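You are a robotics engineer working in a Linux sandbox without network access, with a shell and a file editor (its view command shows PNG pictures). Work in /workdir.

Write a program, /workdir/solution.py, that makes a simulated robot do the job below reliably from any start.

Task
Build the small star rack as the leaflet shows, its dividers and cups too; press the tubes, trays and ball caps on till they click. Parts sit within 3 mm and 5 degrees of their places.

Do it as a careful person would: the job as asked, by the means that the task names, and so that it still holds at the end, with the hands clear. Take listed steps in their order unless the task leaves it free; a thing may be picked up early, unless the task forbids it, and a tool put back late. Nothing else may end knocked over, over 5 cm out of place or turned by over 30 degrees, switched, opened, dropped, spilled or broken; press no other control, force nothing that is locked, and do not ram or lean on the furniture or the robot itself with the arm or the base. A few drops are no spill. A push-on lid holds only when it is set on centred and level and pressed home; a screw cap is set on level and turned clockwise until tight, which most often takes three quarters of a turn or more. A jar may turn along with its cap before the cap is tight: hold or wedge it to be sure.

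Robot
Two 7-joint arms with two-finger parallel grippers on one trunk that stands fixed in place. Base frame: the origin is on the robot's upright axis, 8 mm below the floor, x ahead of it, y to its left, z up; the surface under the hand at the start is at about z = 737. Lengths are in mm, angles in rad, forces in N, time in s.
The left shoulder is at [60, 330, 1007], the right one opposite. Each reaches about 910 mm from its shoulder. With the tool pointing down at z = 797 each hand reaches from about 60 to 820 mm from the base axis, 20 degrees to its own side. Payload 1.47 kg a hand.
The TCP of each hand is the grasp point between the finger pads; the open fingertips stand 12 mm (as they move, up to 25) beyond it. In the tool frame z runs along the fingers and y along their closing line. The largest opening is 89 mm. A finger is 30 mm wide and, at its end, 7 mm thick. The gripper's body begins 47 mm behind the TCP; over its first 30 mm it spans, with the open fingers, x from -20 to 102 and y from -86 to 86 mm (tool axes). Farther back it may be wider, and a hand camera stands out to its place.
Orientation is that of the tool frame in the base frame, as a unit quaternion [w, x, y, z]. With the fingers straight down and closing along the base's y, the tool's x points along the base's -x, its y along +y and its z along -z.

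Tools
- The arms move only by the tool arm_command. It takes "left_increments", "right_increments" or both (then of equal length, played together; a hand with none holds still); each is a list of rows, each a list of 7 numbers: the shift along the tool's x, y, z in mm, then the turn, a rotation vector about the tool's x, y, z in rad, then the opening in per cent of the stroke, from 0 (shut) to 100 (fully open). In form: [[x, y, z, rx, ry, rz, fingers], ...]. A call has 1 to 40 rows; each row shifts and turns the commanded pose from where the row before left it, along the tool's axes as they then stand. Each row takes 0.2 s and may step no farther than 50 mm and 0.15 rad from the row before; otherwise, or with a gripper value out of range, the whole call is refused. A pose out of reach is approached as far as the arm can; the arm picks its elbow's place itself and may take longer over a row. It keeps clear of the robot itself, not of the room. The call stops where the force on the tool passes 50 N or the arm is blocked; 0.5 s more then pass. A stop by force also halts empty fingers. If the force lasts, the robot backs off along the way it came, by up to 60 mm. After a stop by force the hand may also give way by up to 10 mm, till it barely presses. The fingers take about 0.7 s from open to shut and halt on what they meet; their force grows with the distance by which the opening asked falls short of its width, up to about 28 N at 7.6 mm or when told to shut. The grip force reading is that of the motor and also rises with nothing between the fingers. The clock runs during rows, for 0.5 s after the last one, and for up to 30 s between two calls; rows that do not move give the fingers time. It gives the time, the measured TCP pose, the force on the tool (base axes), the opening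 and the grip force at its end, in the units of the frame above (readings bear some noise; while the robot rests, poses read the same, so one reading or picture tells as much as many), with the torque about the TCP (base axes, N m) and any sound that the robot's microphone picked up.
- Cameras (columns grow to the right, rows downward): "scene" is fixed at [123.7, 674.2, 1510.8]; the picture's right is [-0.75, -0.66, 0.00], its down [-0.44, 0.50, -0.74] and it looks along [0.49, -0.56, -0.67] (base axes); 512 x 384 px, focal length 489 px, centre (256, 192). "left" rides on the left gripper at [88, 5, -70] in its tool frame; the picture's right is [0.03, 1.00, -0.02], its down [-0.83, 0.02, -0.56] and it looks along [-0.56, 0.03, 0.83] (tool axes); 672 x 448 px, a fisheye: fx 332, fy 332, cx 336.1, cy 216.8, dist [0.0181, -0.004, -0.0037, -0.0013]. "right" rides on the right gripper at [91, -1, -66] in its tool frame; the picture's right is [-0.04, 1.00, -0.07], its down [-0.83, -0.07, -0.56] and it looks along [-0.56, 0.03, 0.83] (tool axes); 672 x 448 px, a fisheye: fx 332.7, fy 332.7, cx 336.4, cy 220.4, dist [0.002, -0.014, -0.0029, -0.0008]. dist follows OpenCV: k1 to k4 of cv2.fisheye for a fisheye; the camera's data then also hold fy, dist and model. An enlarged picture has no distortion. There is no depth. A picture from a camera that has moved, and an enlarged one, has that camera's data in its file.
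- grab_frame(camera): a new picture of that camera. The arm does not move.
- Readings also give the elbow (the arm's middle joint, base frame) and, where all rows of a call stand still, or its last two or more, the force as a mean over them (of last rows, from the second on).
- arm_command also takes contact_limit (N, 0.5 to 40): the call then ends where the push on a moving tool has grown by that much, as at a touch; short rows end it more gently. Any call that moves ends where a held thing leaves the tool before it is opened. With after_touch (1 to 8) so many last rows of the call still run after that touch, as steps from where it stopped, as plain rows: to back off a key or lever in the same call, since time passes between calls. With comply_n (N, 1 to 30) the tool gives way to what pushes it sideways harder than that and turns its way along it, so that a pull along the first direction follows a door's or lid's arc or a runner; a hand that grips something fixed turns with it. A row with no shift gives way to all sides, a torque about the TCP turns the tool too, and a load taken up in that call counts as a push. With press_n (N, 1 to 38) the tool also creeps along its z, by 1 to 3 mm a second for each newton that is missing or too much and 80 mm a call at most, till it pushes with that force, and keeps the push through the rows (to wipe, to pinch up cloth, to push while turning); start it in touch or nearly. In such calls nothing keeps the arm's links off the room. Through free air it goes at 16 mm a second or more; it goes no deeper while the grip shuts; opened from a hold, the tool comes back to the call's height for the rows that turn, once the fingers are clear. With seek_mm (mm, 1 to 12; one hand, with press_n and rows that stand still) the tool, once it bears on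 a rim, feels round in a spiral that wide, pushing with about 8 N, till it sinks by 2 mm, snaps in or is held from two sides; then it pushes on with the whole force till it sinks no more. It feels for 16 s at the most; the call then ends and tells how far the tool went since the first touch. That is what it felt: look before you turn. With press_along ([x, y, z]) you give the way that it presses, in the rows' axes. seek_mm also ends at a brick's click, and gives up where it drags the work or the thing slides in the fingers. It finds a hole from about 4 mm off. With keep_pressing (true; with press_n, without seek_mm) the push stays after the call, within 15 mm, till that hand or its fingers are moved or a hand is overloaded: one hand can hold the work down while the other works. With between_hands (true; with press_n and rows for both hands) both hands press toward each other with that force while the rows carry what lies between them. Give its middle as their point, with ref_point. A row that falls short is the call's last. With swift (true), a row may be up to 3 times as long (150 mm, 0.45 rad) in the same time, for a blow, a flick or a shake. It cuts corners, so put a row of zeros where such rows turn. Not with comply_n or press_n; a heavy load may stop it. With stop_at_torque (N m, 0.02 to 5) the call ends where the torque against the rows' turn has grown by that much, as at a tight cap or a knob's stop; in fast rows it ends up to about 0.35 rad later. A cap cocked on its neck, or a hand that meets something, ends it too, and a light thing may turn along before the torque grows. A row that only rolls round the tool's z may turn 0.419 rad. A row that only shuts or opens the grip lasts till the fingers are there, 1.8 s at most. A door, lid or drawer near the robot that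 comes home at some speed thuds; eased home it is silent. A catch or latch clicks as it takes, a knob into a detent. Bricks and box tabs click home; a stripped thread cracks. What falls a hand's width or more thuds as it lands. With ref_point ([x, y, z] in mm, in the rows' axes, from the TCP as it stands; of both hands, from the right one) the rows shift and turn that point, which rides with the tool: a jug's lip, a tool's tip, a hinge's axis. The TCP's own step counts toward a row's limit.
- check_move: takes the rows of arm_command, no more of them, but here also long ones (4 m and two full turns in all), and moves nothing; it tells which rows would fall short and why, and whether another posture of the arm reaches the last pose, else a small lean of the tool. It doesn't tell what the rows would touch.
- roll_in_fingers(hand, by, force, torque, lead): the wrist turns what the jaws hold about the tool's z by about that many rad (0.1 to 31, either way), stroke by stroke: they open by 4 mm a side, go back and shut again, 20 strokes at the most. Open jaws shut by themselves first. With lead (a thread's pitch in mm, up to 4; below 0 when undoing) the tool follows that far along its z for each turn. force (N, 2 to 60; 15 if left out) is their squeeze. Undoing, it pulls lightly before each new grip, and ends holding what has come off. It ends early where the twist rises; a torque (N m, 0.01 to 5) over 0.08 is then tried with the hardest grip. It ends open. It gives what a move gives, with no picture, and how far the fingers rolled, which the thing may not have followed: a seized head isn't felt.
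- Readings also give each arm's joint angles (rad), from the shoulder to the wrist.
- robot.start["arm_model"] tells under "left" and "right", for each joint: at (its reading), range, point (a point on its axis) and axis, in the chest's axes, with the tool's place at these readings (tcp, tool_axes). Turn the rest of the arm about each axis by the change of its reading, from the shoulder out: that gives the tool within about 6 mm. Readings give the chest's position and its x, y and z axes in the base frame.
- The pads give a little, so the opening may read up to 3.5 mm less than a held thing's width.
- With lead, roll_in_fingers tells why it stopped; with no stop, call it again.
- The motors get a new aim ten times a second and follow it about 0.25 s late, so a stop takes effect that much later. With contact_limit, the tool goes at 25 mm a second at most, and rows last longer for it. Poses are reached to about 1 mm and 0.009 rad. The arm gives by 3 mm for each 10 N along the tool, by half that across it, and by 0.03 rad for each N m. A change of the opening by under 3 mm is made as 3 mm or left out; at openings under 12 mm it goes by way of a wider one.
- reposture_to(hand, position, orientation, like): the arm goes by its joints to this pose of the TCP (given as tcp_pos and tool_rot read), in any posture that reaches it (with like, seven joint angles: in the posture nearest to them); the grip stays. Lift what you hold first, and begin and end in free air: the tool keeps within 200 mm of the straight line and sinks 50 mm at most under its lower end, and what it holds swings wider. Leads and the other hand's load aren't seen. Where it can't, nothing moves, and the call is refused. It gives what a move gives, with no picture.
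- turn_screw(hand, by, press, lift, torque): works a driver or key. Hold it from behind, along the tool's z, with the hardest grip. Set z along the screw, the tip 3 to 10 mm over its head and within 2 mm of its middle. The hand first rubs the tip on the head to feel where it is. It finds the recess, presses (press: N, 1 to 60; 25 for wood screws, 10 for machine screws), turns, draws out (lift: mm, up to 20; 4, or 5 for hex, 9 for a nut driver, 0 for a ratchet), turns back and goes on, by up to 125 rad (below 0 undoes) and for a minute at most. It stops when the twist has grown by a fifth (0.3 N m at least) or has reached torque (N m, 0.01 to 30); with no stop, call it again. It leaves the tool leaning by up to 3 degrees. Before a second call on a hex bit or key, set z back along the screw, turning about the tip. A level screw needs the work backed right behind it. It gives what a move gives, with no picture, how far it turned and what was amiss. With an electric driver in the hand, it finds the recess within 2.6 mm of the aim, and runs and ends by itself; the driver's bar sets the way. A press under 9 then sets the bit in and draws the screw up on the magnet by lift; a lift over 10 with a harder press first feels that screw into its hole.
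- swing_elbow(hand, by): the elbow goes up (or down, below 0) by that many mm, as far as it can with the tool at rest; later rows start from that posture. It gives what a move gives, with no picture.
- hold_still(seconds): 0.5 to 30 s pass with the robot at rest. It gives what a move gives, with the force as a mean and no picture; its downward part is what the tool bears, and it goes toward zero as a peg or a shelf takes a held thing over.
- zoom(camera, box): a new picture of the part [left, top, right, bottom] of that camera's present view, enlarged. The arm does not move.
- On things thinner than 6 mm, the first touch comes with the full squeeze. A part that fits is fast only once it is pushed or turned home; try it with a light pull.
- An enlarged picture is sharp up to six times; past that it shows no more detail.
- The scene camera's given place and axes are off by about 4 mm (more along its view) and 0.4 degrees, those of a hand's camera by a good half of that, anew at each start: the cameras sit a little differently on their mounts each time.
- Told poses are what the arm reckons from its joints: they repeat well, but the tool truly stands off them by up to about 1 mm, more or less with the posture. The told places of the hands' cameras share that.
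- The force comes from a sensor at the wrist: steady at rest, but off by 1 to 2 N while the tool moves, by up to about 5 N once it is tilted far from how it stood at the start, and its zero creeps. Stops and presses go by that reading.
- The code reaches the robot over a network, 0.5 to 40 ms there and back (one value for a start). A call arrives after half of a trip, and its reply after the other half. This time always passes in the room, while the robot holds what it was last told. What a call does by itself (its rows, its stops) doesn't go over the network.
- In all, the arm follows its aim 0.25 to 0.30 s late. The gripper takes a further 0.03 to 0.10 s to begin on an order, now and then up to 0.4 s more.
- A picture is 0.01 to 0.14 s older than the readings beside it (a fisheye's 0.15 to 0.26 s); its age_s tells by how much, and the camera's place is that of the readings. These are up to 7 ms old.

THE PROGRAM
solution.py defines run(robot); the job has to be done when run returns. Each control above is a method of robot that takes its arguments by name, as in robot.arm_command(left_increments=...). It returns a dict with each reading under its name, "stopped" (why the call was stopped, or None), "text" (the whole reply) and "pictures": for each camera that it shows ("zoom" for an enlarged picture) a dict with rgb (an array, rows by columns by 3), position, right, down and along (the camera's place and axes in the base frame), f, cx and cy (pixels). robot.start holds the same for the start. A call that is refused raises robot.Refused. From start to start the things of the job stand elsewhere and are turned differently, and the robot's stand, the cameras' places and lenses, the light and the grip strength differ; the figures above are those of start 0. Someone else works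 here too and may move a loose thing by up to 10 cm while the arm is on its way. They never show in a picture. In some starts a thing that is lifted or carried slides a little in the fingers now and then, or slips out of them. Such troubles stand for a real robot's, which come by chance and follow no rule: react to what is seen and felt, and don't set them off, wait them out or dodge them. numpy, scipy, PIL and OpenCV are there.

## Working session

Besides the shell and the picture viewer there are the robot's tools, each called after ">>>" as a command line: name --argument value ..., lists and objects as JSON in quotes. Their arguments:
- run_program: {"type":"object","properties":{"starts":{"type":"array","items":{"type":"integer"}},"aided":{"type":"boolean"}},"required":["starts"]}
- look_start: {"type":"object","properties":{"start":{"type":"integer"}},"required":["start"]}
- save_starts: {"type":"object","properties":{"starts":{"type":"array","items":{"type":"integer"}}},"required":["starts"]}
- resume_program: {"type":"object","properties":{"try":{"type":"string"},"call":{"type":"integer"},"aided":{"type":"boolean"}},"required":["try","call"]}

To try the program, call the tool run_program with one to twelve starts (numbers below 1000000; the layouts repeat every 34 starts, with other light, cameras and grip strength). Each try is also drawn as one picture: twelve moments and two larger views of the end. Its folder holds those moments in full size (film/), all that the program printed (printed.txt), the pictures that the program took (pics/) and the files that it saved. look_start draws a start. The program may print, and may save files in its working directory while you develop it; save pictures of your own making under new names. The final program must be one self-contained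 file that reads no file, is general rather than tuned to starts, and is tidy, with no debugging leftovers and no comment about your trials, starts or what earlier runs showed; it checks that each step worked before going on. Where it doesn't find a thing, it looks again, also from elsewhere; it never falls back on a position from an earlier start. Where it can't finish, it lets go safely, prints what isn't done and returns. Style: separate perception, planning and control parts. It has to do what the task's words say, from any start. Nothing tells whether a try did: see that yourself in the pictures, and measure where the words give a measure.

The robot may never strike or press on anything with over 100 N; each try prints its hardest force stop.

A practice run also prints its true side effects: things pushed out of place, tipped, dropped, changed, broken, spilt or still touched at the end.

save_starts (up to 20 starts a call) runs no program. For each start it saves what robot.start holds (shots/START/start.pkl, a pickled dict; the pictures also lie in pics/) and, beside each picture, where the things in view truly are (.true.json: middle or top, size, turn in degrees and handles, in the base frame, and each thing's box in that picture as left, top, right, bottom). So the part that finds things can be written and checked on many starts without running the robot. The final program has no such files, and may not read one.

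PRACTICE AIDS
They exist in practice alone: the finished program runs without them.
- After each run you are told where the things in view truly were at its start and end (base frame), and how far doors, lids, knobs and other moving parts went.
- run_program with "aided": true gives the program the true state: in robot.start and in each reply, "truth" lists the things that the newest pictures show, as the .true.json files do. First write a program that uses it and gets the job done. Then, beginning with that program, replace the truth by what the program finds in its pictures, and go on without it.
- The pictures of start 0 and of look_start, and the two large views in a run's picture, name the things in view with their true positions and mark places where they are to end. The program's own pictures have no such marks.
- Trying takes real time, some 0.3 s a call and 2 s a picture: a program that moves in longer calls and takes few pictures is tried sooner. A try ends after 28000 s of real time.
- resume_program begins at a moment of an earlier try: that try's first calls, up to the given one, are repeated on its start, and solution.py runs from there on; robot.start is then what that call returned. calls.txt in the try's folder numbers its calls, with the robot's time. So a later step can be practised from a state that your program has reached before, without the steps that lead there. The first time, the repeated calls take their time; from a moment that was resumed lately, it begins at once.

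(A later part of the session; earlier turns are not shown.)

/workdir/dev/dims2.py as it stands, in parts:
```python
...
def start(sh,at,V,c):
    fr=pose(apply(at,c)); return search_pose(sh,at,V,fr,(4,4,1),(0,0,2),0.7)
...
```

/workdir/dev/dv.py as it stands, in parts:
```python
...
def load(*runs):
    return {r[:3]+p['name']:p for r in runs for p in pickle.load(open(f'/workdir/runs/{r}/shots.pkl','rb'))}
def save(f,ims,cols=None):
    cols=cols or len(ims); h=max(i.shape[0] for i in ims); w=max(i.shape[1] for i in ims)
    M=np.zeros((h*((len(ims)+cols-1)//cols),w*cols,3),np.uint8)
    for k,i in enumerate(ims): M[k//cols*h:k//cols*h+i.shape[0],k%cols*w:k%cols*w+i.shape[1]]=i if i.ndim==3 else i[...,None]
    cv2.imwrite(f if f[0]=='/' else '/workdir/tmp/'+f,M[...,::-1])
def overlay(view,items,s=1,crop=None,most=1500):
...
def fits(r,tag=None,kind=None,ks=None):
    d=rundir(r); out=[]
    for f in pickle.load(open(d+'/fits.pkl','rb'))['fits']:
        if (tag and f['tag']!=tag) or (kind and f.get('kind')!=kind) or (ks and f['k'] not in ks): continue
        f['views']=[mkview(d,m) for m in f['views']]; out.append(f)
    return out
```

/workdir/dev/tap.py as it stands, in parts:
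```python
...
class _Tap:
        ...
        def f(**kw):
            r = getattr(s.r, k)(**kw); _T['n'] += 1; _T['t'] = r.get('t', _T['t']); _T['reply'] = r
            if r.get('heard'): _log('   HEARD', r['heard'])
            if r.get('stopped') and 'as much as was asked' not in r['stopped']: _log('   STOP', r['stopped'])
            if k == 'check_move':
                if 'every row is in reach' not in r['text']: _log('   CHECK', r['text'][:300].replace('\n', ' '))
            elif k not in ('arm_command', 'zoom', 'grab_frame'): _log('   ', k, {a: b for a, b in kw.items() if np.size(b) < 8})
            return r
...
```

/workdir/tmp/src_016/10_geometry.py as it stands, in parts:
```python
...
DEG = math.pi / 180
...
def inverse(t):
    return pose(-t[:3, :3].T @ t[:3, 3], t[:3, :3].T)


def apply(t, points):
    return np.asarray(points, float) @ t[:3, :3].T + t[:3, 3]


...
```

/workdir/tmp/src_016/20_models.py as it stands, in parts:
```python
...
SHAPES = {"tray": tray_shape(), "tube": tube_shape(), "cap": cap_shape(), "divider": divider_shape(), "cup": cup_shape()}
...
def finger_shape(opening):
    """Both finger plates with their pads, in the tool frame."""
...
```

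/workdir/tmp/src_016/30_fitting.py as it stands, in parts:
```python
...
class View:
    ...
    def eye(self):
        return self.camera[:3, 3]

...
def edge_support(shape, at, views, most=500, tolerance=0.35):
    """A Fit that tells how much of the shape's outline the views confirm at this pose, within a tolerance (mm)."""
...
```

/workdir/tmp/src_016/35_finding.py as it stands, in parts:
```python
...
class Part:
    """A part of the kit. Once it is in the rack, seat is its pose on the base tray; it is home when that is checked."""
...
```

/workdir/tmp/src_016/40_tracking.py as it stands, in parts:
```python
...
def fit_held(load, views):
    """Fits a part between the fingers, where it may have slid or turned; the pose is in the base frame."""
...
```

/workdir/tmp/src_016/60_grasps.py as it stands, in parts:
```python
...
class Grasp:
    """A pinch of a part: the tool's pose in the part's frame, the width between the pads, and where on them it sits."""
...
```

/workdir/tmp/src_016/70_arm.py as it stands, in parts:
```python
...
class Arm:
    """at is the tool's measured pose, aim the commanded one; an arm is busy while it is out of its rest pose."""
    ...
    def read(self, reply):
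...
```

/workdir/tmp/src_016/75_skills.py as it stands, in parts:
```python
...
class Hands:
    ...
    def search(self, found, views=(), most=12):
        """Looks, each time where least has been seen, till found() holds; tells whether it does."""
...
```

```bash
cd /workdir && ls shots | tr '\n' ' '; cat > dev/t_cal.py <<'EOF'
exec(open('dev/dv.py').read())
class R: pass
ims=[]
_rp=refine_pose
def refine_pose(*a,**k):
    global S; f=_rp(*a,**k); S=f.support; return f
for s in sorted(os.listdir('shots'),key=int):
    r=R(); r.start=pickle.load(open(f'shots/{s}/start.pkl','rb')); out=[]
    for side in ('left','right'):
        a=Arm(r,side); d=inverse(a.told_mount)@a.mount; out.append('%s s%.2f %s at %s'%(side[0],S,d[:3,3].round(1),a.mount[:3,3].round()))
        if s in sys.argv[1:]:
            a.lens.camera=a.mount; ims.append(overlay(a.lens,[(finger_shape(a.opening),np.eye(4))],2)[400:])
    print(s,*out)
if ims: save('a.png',ims,1)
EOF
OMP_NUM_THREADS=1 python dev/t_cal.py 2; grep register runs/016_start2/log.txt | awk '{$1="";$2="";$3="";printf "%s;",$0}' | sed -E 's/ +/ /g'
```

```text
0 1 10 11 12 13 14 15 16 17 18 19 2 3 4 5 6 7 8 9 0 l s0.80 [-2.2  0.1  1.7] at [ 87.   4. -69.] r s0.83 [-0.1  2.5  2.6] at [ 87.  -1. -65.]
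1 l s0.79 [-0.8  1.4  6. ] at [ 85.  -2. -61.] r s0.83 [ 0.7  1.2 -0.4] at [ 93.  -5. -70.]
2 l s0.81 [-2.5  0.2  1.4] at [ 87.   4. -67.] r s0.74 [-0.8  0.  -4.5] at [ 95.  -1. -71.]
3 l s0.75 [-0.4 -2.4 -3.4] at [ 90.   5. -70.] r s0.79 [-0.1  2.6 -3. ] at [ 85.   6. -70.]
4 l s0.75 [-2.1  4.3  1.4] at [ 87.  -0. -64.] r s0.83 [0.7 4.8 0.1] at [ 82.  -3. -68.]
5 l s0.82 [-0.   0.3  1.3] at [ 91.   2. -69.] r s0.77 [ 1.1  0.7 -1.3] at [ 93.   5. -68.]
6 l s0.82 [-0.7 -0.   1.8] at [ 91.   1. -63.] r s0.78 [-1.9  0.1  4.5] at [ 83.  -4. -64.]
7 l s0.71 [-1.   0.9  4.8] at [ 85.   1. -66.] r s0.82 [-3.   1.5 -1.5] at [ 91.  -8. -69.]
8 l s0.82 [-2.1  0.7 -0.4] at [ 84.  -2. -67.] r s0.77 [-3.4  2.2  0.1] at [ 87.  -8. -65.]
9 l s0.77 [ 0.9  0.8 -0.1] at [ 84.   2. -65.] r s0.82 [0.7 1.5 5.8] at [ 83.  -1. -60.]
10 l s0.79 [ 0.1 -0.9  1.2] at [ 87.   6. -66.] r s0.71 [ 1.1 -0.7 -0.6] at [ 91.   7. -63.]
11 l s0.72 [ 0.9  1.9 -0.1] at [ 90.  -4. -69.] r s0.80 [-2.2 -0.9  2.8] at [ 83.  -3. -65.]
12 l s0.80 [1.6 0.8 0.6] at [ 90.  -3. -69.] r s0.80 [-1.1 -2.8 -7.8] at [ 92.  -3. -72.]
13 l s0.78 [-2.1  1.2  2. ] at [ 81.  -0. -62.] r s0.81 [-1.   0.9 -2.4] at [ 92.   2. -68.]
14 l s0.71 [-1.5 -0.4 -2.8] at [ 87.  -0. -67.] r s0.85 [-3.   1.   1.9] at [ 86.  -6. -62.]
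15 l s0.79 [-0.5 -0.8 -0.7] at [ 86.   6. -68.] r s0.75 [-2.2  0.8 -0.1] at [ 87.  -2. -65.]
16 l s0.69 [-0.9 -1.2 -4.5] at [ 95.  -4. -71.] r s0.78 [-0.3  2.2  4. ] at [ 87.   4. -62.]
17 l s0.80 [-2.5 -0.6 -2.1] at [ 87.  -6. -71.] r s0.72 [-1.1  2.6  0.1] at [ 85.   0. -69.]
18 l s0.78 [-0.6  0.   5.5] at [ 87.  -3. -64.] r s0.88 [-3.  -0.2  0.9] at [ 84.  -7. -63.]
19 l s0.77 [-1.1 -1.5 -4. ] at [ 94.   0. -70.] r s0.76 [ 0.3 -1.   0.8] at [ 86.  -3. -67.]
 True s0.43 [ 0.7 -3.8 -7.1]; True s0.76 [ 0.4 -2. -2.9]; True s0.82 [ 0.4 -2.2 -2.8]; True s0.61 [-0.8 -1.4 -2.9]; True s0.85 [ 0.5 -2.3 -2.5]; True s0.65 [-0.4 -1.9 -2.4]; True s0.48 [-0.3 -2. -3.5]; True s0.79 [ 1.4 1.7 -0.9]; True s0.77 [ 1.2 1.8 -1. ]; True s0.52 [ 0.7 -3.9 -6.5]; True s0.65 [ 0.9 1.6 -0.7]; True s0.65 [ 1. 1.7 -0.8]; True s0.66 [ 0.8 1.5 -0.7]; True s0.57 [ 0.7 1.2 -0.3]; True s0.51 [ 0.3 1.2 -1.8]; True s0.87 [ 0.2 -1.8 -2.6]; True s0.87 [ 0. -2.1 -2.4]; True s0.66 [-0.8 -0.6 -2.1]; True s0.88 [ 0.3 -1.8 -2.7]; True s0.60 [ 0.9 2.1 -0.9]; True s0.61 [ 0.4 -2.5 -2.5]; True s0.74 [ 0.5 -3. -1.4]; True s0.86 [ 1.1 -1. 1.9]; True s0.87 [ 0.9 -1. 1.8]; True s0.86 [ 1.1 0.8 -1.2]; True s0.86 [ 1. -1. 1.9]; True s0.86 [ 1.1 -1. 1.9]; True s0.86 [ 1. -1. 1.8]; True s0.87 [ 1. -1. 1.8]; True s0.87 [ 0.7 -0.9 1.7]; True s0.87 [ 1. -1. 1.9];
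```

View /workdir/tmp/a.png

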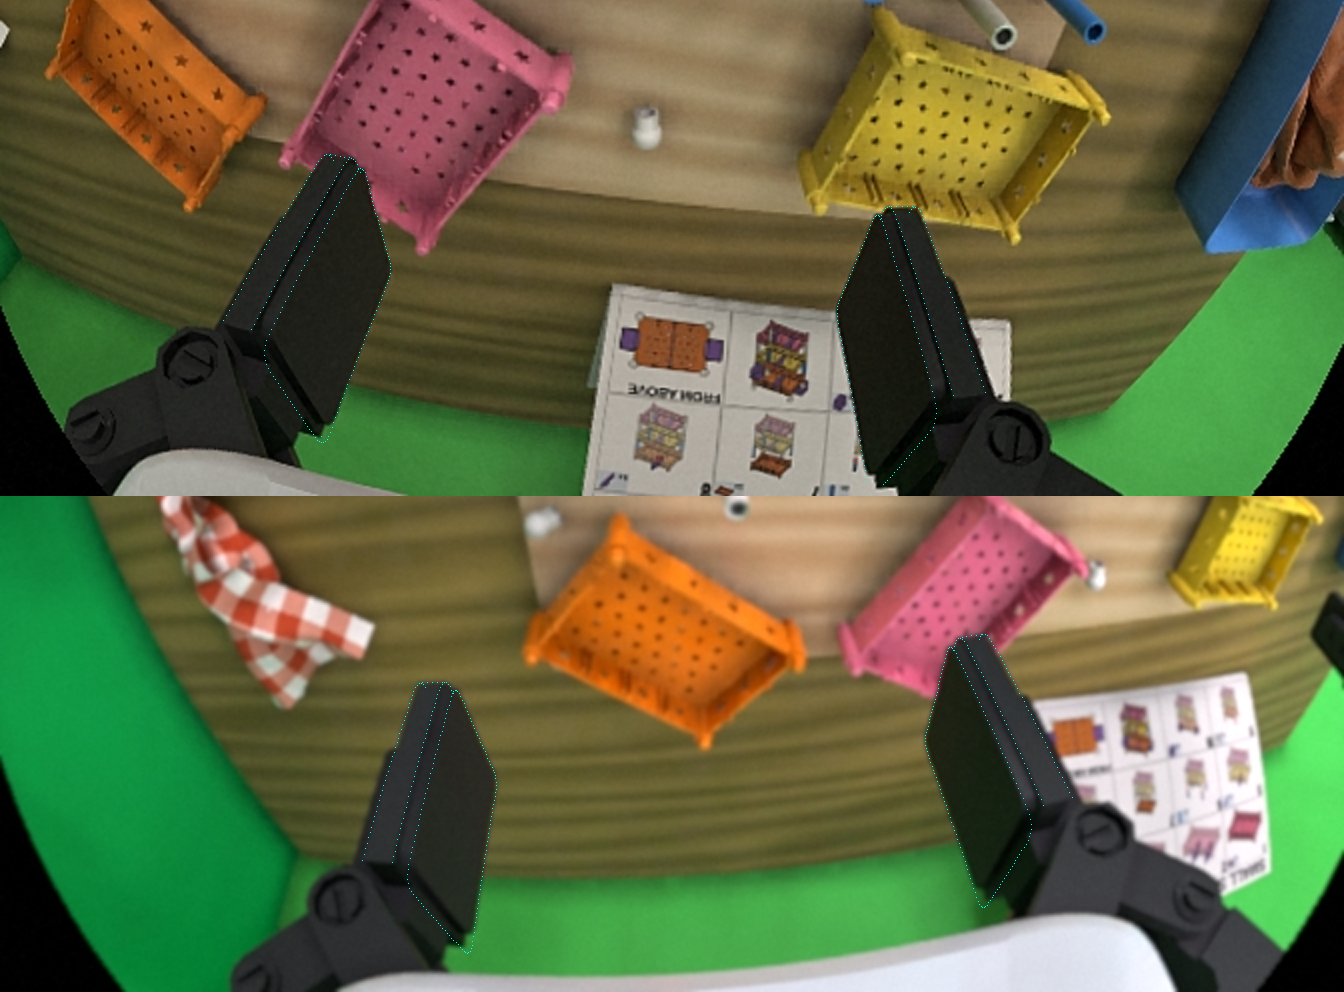

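```bash
cd /workdir && cat > tmp/t.py <<'EOF'
exec(open('dev/dv.py').read())
F=fits('16:2','held','tray')
class L: pass
for f in F:
    v=f['views']; T=inverse(v[0].tool)
    out=[]
    for views in ([v[0]],v[1:],v):
        if not views: continue
        l=L(); l.part=Part('orange','tray',None); l.grasp=Grasp(None,f['width'],f['pad']); l.held=inverse(views[0].tool)@f['prior']
        r=fit_held(l,views); H=T@r.at
        out.append('s%.2f %s %s'%(r.support,apply(inverse(H),f['pad']).round(1),(np.arcsin(H[:2,2])/DEG).round(1)))
    print(f['k'],[round(edge_support(SHAPES['tray'],f['at'],[x]).support,2) for x in v],*out,sep=' | ')
EOF
OMP_NUM_THREADS=1 python tmp/t.py | sed -E 's/ +/ /g'
```

```text
6 | [0.88] | s0.88 [-88. -0.2 35.9] [-0.3 0.2] | s0.88 [-88. -0.2 35.9] [-0.3 0.2]
7 | [0.9, 0.35] | s0.90 [-88. -0.2 36. ] [-0.3 0.3] | s0.81 [-87.4 -1.1 36.4] [-0.4 0.7] | s0.62 [-88. -0.3 36. ] [-0.4 0.2]
54 | [0.92] | s0.92 [88. 0.7 35.1] [0.1 0.2] | s0.92 [88. 0.7 35.1] [0.1 0.2]
55 | [0.65, 0.59] | s0.91 [88. 0.7 35.1] [0.1 0.3] | s0.81 [87.8 1.5 35.2] [0.1 0.6] | s0.63 [88.2 0.7 34.8] [0.1 0.6]
85 | [0.75] | s0.75 [-88.1 0.1 36.5] [ 0.3 -0.1] | s0.75 [-88.1 0.1 36.5] [ 0.3 -0.1]
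86 | [0.31, 0.7] | s0.78 [-88.1 0.2 36.5] [ 0.2 -0.2] | s0.84 [-86.7 0.7 32.6] [-0.2 -0.4] | s0.49 [-87.6 2.4 32.6] [-0.2 -0.3]
88 | [0.32, 0.73] | s0.79 [-88. 0.4 36.2] [ 0.1 -0.2] | s0.75 [-86.6 1.9 32.7] [-0.3 -0.3] | s0.51 [-87.3 2.8 32.6] [-0.4 -0.3]
90 | [0.68, 0.83] | s0.80 [-87.9 0.5 36.1] [ 0. -0.3] | s0.73 [-88.2 3. 35.8] [-0.4 -0.4] | s0.74 [-88. 0.6 35.8] [-0.2 -0.4]
92 | [0.28, 0.72] | s0.81 [-88. 0.3 36.3] [ 0.1 -0.1] | s0.84 [-86.3 0.6 32.6] [-0.2 -0.3] | s0.48 [-87.5 2. 32.5] [-0.3 -0.3]
94 | [0.3, 0.72] | s0.76 [-88. 0.4 39.1] [ 0.1 -0.2] | s0.75 [-86.5 1.2 35. ] [-0.2 -0.4] | s0.50 [-87.3 2.4 34.9] [-0.3 -0.3]
96 | [0.36, 0.74] | s0.79 [-87.9 0.5 38.9] [ 0.1 -0.3] | s0.74 [-86.8 2.6 35.2] [-0.3 -0.4] | s0.52 [-87. 2.6 35.2] [-0.3 -0.4]
98 | [0.36, 0.75] | s0.77 [-87.9 0.5 38.8] [ 0.1 -0.4] | s0.73 [-86.5 2.5 35.4] [-0.3 -0.5] | s0.54 [-86.7 2.9 35.4] [-0.3 -0.5]
100 | [0.36, 0.73] | s0.80 [-87.9 0.5 38.8] [ 0.1 -0.2] | s0.75 [-86.9 2.9 35.5] [-0.3 -0.4] | s0.53 [-86.7 2.8 35.6] [-0.3 -0.4]
102 | [0.38, 0.72] | s0.80 [-87.9 0.5 38.9] [ 0.2 -0.3] | s0.72 [-87. 2.9 35.5] [-0.3 -0.4] | s0.53 [-86.8 2.7 35.5] [-0.2 -0.4]
```

```bash
cd /workdir && cat > st <<'EOF'
#!/usr/bin/env python
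# st RUN [starts]: one line per start: per part the seat attempts (mm left at each stop), presses, events
import sys,glob,re
for d in sorted(glob.glob('/workdir/runs/%03d_start*'%int(sys.argv[1])),key=lambda s:int(s.split('start')[-1])):
    s=d.split('start')[-1]
    if sys.argv[2:] and s not in sys.argv[2:]: continue
    out=''; mode=None
    for l in open(d+'/log.txt'):
        m=re.search(r'STEP (\d+) \w+ (\w+)',l)
        if m: out+=' %s%s:'%(m[1],m[2][:2]); mode=None
        for k,c in (('SEAT',''),('PRESS','P'),('SET_DOWN','D'),('FINISH',''),('HAND_OVER','H'),('DRAG','G')):
            if ' '+k in l: mode=k; out+=c
        if 'RELAY' in l: out+='(R%s)'%l.split()[-1][:3]
        if 'RECOVER' in l: out+='<X%d>'%float(l.split()[0])
        if 'HEARD' in l: out+='!'*l.count('snap')+'[thud]'*('thud' in l)
        if 'CHECK' in l: out+='c'
        if 'reposture' in l: out+='u'
        if 'FORGOT' in l: out+='f'
        if mode=='SEAT':
            if 'settle' in l: out+='s'
            m=re.search(r'feel . \S+ left (\S+)',l)
            if m and float(m[1])>0: out+='%d'%round(float(m[1]))
            elif m: out+='.'
        m=re.search(r'seated.*s(\S+) n\d+ off \[(.*?)\] r\[(.*?)\]',l)
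        if m:
            a,b=(max(abs(float(x)) for x in m[k].split()) for k in (2,3))
            if a>1.6 or b>2 or float(m[1])<.6: out+='{s%s %.1f %.1f}'%(m[1],a,b)
    print(s,out)
EOF
chmod +x st; ./st 16; ./lg 16 1 0 9999 | awk '/STEP 9/{f=1} f' | grep -B22 -A8 -m1 RECOVER | grep -v register | cut -c1-150
```

```text
0 uu 1tr:D 2di:s.. 2di:s.2 3tu:s.2P! 3tu:s..P! 3tu:s.3P! 3tu:s.2P! 4tr:s6s.3P! 5di:s.1 6tu:s.3P! 6tu:s..P! 6tu:s.2P! 6tu:s..P! 7tr:s..P! 8di:s.. 9ca:s..P! 9ca:s..P! 9ca:s..P! 9ca:s5s..P! 10cu:s..{s0.82 1.3 2.2} 10cu:s..
1 u 1tr:(Rcap)DD 2di:s.2 2di:s.. 3tu:s6s.2P! 3tu:s7s6s6s.4P! 3tu:s.2P! 3tu:s.2P! 4tr:s.4P! 5di:s.. 6tu:s.2P! 6tu:s.3P! 6tu:s.4P! 6tu:s3s4s4s..P! 7tr:s..P! 8di:s8s7s7s9s.4 9ca:[thud]<X774> 9ca:s4s..P! 9ca:u(Rcap)<X851> 9ca:(Rcap)u<X895> 9ca:(Rcap)<X895> 9ca:(Rcap)<X895> 9ca:(Rcap)
2 u 1tr:(Rcap)DD 2di:s.. 2di:s.. 3tu:(Rcap)Dus5s.2P! 3tu:s..P! 3tu:s5s7s6s.3P! 3tu:s..P! 4tr:s.2P! 5di:s.. 6tu:s.2P! 6tu:s..P! 6tu:s..P! 6tu:s..P! 7tr:s.7s12s6s.8s12s12s12s12s15<X757><X757><X757><X757><X757>
4 u 1tr:uD 2di:s.4{s0.83 2.0 1.3} 2di:s.2{s0.79 4.5 2.1} 3tu:s.2P! 3tu:s.3P! 3tu:s.3P! 3tu:s.3P! 4tr:s.3P! 5di:s.. 6tu:s4s4s5s5s5s.2P! 6tu:s.2P! 6tu:s.2P! 6tu:s5s5s.2P! 7tr:<X638> 7tr:s.4P! 8di:s.. 9ca:c<X722> 9ca:c<X736> 9ca:c<X749> 9ca:c<X763> 9ca:c<X777> 9ca:c
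 730.7 #606 == STEP 9 white cap cpu 61
 736.3 #610 refit white cap f106 True s0.96 [359.3 -75 737.2] tilt 83 moved [-0.7 -0.7 -0.4] r[-0.1 0.2 0.6]
 736.3 #610 pick? white cap [347 -79 739.] left grasp 5 cost 2.7
 761.4 #620 refit white cap f107 True s0.78 [359.3 -74.4 740.8] tilt 87 moved [0 0.6 3.6] r[-158.6 -48.6 15.5]
 761.4 #620 pick? white cap [347 -78 742.] left grasp 5 cost 2.3
 767.3 #622 feel l 5.0 left 0.0 off [-0.3 0.5 -0.3] r[0 0.1 -0.3] F [0.4 0.9 0.1]
 770.8 #626 held cap f108 s0.78 n148 moved [-2.3 -0.2 1.8] r[-1.3 -5.1 -2.1]
 770.8 #626 SEAT
 774.5 #628 HEARD thud
 774.5 #628 STOP stopped in row 15 (left hand): the held thing left the tool; the commanded pose is now the measured one
 774.5 #628 RECOVER the white cap is not in the left hand
 774.5 #628 == STEP 9 white cap cpu 65
 778.3 #631 find f109 white cap [462 123 743.] t0 missing {}
 782.7 #635 refit white cap f110 True s0.97 [414.8 193.3 738.] tilt 82 moved [2.1 -0.2 -0.5] r[40 66 8.6]
 782.7 #635 pick? white cap [421 204 740.] left grasp 7 cost 2.5
 790.5 #639 refit white cap f111 True s0.87 [415.2 193.3 740.4] tilt 84 moved [0.3 0 2.5] r[-1.6 1 0.1]
 790.5 #639 pick? white cap [422 204 742.] left grasp 7 cost 2.5
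 796.4 #641 feel l 5.0 left 0.0 off [0.3 -0.2 0.6] r[0.3 -0.1 0.1] F [-0.7 1.2 0.6]
 799.9 #645 held cap f112 s0.74 n212 moved [-1.7 0.3 1.8] r[2.9 -1.7 2.4]
```

```bash
cd /workdir
./lg 16 1 820 896 | grep -v register | cut -c1-150 | head -20; ./lg 16 1 0 60 | grep -v "^.* held\|feel" | cut -c1-140 | head; grep find runs/016_start1/log.txt | head -1 | grep -o "white cap[^;]*"; ./lg 16 4 0 9999 | grep -B2 "seated purple div" | head -8;  ./lg 16 4 620 650 | head -12
```

```text
 821.2 #665 feel l 4.0 left 0.0 off [0.2 0.9 -0.6] r[-0.3 -0.3 0.1] F [0.4 1.2 0.3]
 822.2 #666 feel l 4.0 left 0.0 off [0.3 0.8 -0.1] r[-0.3 -0.3 0.1] F [0.3 0.9 -0.1]
 824.6 #668 FINISH
 824.6 #668 PRESS
 828.8 #671 rack f117 True s0.79 moved [0.3 0.7 -0.5] r[0 0.2 0.1] tilt 0.09
 831.8 #673 feel l 3.0 left 7.3 off [-0.2 0.5 7.3] r[-0.1 0 -0.3] F [-0.3 0.5 1.5]
 831.8 #673 F [-0.3 0.5 1.5] [603.2 140.2 1043.5]
 833.4 #674 F [0.4 1 12.3] [603 139.9 1043.]
 834.7 #675 HEARD snap
 837.2 #677 == STEP 9 white cap cpu 70
 843.2 #679 reposture_to {'hand': 'left', 'position': [560.7, 480.1, 1114.8], 'orientation': [np.float64(0.16304068372651798), np.float64(0.6881717202
 851.7 #685 refit white cap f118 True s0.95 [453 128.2 736.8] tilt 83 moved [-9.1 5.6 6.8] r[51.6 64.4 -1.3]
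 851.7 #685 pick? white cap [463 120 738.] None
 851.7 #685 RELAY white cap
 851.7 #685 RECOVER no hand can get at the white cap
 851.7 #685 == STEP 9 white cap cpu 76
 862.7 #690 refit white cap f119 True s0.99 [331.6 352.7 736.9] tilt 82 moved [-1.2 -1.7 -0.1] r[99.2 -93.7 -18.7]
 862.7 #690 pick? white cap [323 362 739.] None
 862.7 #690 RELAY white cap
 862.7 #690 pick? white cap [323 362 739.] left grasp 12 cost 11.8
 10.8 #2 reposture_to {'hand': 'right', 'position': [560.5, -479.3, 1114.6], 'orientation': [np.float64(0.16306687112855547), np.float64(-0.
 40.0 #27 find f1 pink tray [579 115 765.] t0; yellow tray [516 456 764.] t0; orange tray [620 -219 761.] t1; purple cup [375 -208 756.] t0;
 40.0 #27 == STEP 1 pink tray cpu 22
 40.0 #27 site [535.1 61 730.1] r[0 0 82.3] from [579 114.8 729.] r[0.2 -0.1 -47.4] board [458 131.8 730.1] r[0 0 7.3]
 40.0 #27 RELAY white cap
 40.0 #27 pick? white cap [508 -85 740.] right grasp 14 cost 2.5
white cap [323. 363. 739.] t82
white cap [495. 289. 739.] t82
white cap [508. -85. 740.] t82
white cap [348. -78. 739.] t82 missing {}
 128.4 #72 rack f10 True s0.88 moved [0.4 0.3 -0.2] r[0 0 -0.1] tilt 0.05
 128.4 #73 register True s0.72 [-0.4 0.9 2.3]
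 128.4 #73 seated purple divider f11 s0.83 n354 off [-0.1 -0.5 2.] r[1.3 -0.4 -0.2]
--
 158.6 #95 rack f16 True s0.88 moved [0 -0.2 0.6] r[0 0 0.2] tilt 0.02
 158.6 #96 register True s0.68 [-0.5 1 2.4]
 158.6 #96 seated purple divider f17 s0.79 n354 off [0 -0.6 4.5] r[2.1 0.1 -0.1]
--
 620.2 #511 feel r 3.0 left 7.1 off [0.3 0.3 7.1] r[0.1 -0.3 -0.1] F [0.2 0.6 1.2]
 620.2 #511 F [0.2 0.6 1.2] [423.8 28.1 991.4]
 621.8 #512 F [-0.1 0.1 12.8] [423.8 28.1 990.9]
 623.3 #513 F [0 0.7 23.9] [423.7 28.3 990.8]
 624.6 #514 HEARD snap
 627.5 #516 == STEP 7 orange tray cpu 56
 627.5 #516 pick? orange tray [531 143 779.] left grasp 3 cost 0.4
 638.2 #521 refit orange tray f84 False s0.20 [530.7 142.7 742.1] tilt 0 moved [0 0 0.] r[0 0 0.]
 638.2 #521 RECOVER the orange tray is not where it was
 638.2 #521 == STEP 7 orange tray cpu 57
 641.0 #524 find f85 orange tray [522 202 778.] t0 missing {}
 641.0 #524 pick? orange tray [522 202 778.] left grasp 3 cost 0.1
```

```bash
cd /workdir && wc -l src/* && cat mk && ls dev
```

```text
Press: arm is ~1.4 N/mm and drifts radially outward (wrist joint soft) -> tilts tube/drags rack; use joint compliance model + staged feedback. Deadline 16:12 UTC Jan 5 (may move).
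dev/ed.py: sub(filenum,a,b), put(filenum,defname,newtext). ./mkres RUN START CALL [extra.py] builds a resume program from saved job state (call numbers of '== STEP' lines).
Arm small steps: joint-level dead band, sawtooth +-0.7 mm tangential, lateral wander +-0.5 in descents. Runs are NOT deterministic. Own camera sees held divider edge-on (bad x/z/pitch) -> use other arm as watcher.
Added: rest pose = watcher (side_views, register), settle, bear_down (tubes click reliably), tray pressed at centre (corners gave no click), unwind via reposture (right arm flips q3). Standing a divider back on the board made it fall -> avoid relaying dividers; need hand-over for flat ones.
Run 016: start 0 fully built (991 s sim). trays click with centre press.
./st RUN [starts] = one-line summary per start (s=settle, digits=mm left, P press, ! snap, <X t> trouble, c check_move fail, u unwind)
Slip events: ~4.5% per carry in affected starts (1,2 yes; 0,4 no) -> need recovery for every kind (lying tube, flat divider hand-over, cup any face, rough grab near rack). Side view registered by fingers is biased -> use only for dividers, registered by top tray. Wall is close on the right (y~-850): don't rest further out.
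   240 src/10_geometry.py
   187 src/20_models.py
   240 src/30_fitting.py
   223 src/35_finding.py
   170 src/40_tracking.py
   101 src/50_kinematics.py
   163 src/55_terrain.py
   282 src/60_grasps.py
   154 src/70_arm.py
   260 src/75_skills.py
   145 src/80_job.py
  2165 total
#!/bin/bash
cd /workdir
if [ "$1" = final ]; then cat src/*.py | sed -e :a -e '/^\n*$/{$d;N;ba' -e '}' > solution.py; else cat src/*.py dev/tap.py $1 > solution.py; fi
python -m py_compile solution.py
dims2.py
dims3.py
dims4.py
dims5.py
dims6.py
dims7.py
dims_tray.py
dv.py
ed.py
fv.py
plan_plot.py
rect.py
t_board.py
t_cal.py
t_caps.py
t_col.py
t_comp.py
t_cue.py
t_find.py
t_kin.py
t_ortho.py
t_ortho2.py
t_plan.py
t_plan2.py
t_show.py
t_white.py
tap.py
x1.py
x2.py
x3.py
xlib.py
xlib2.py
```

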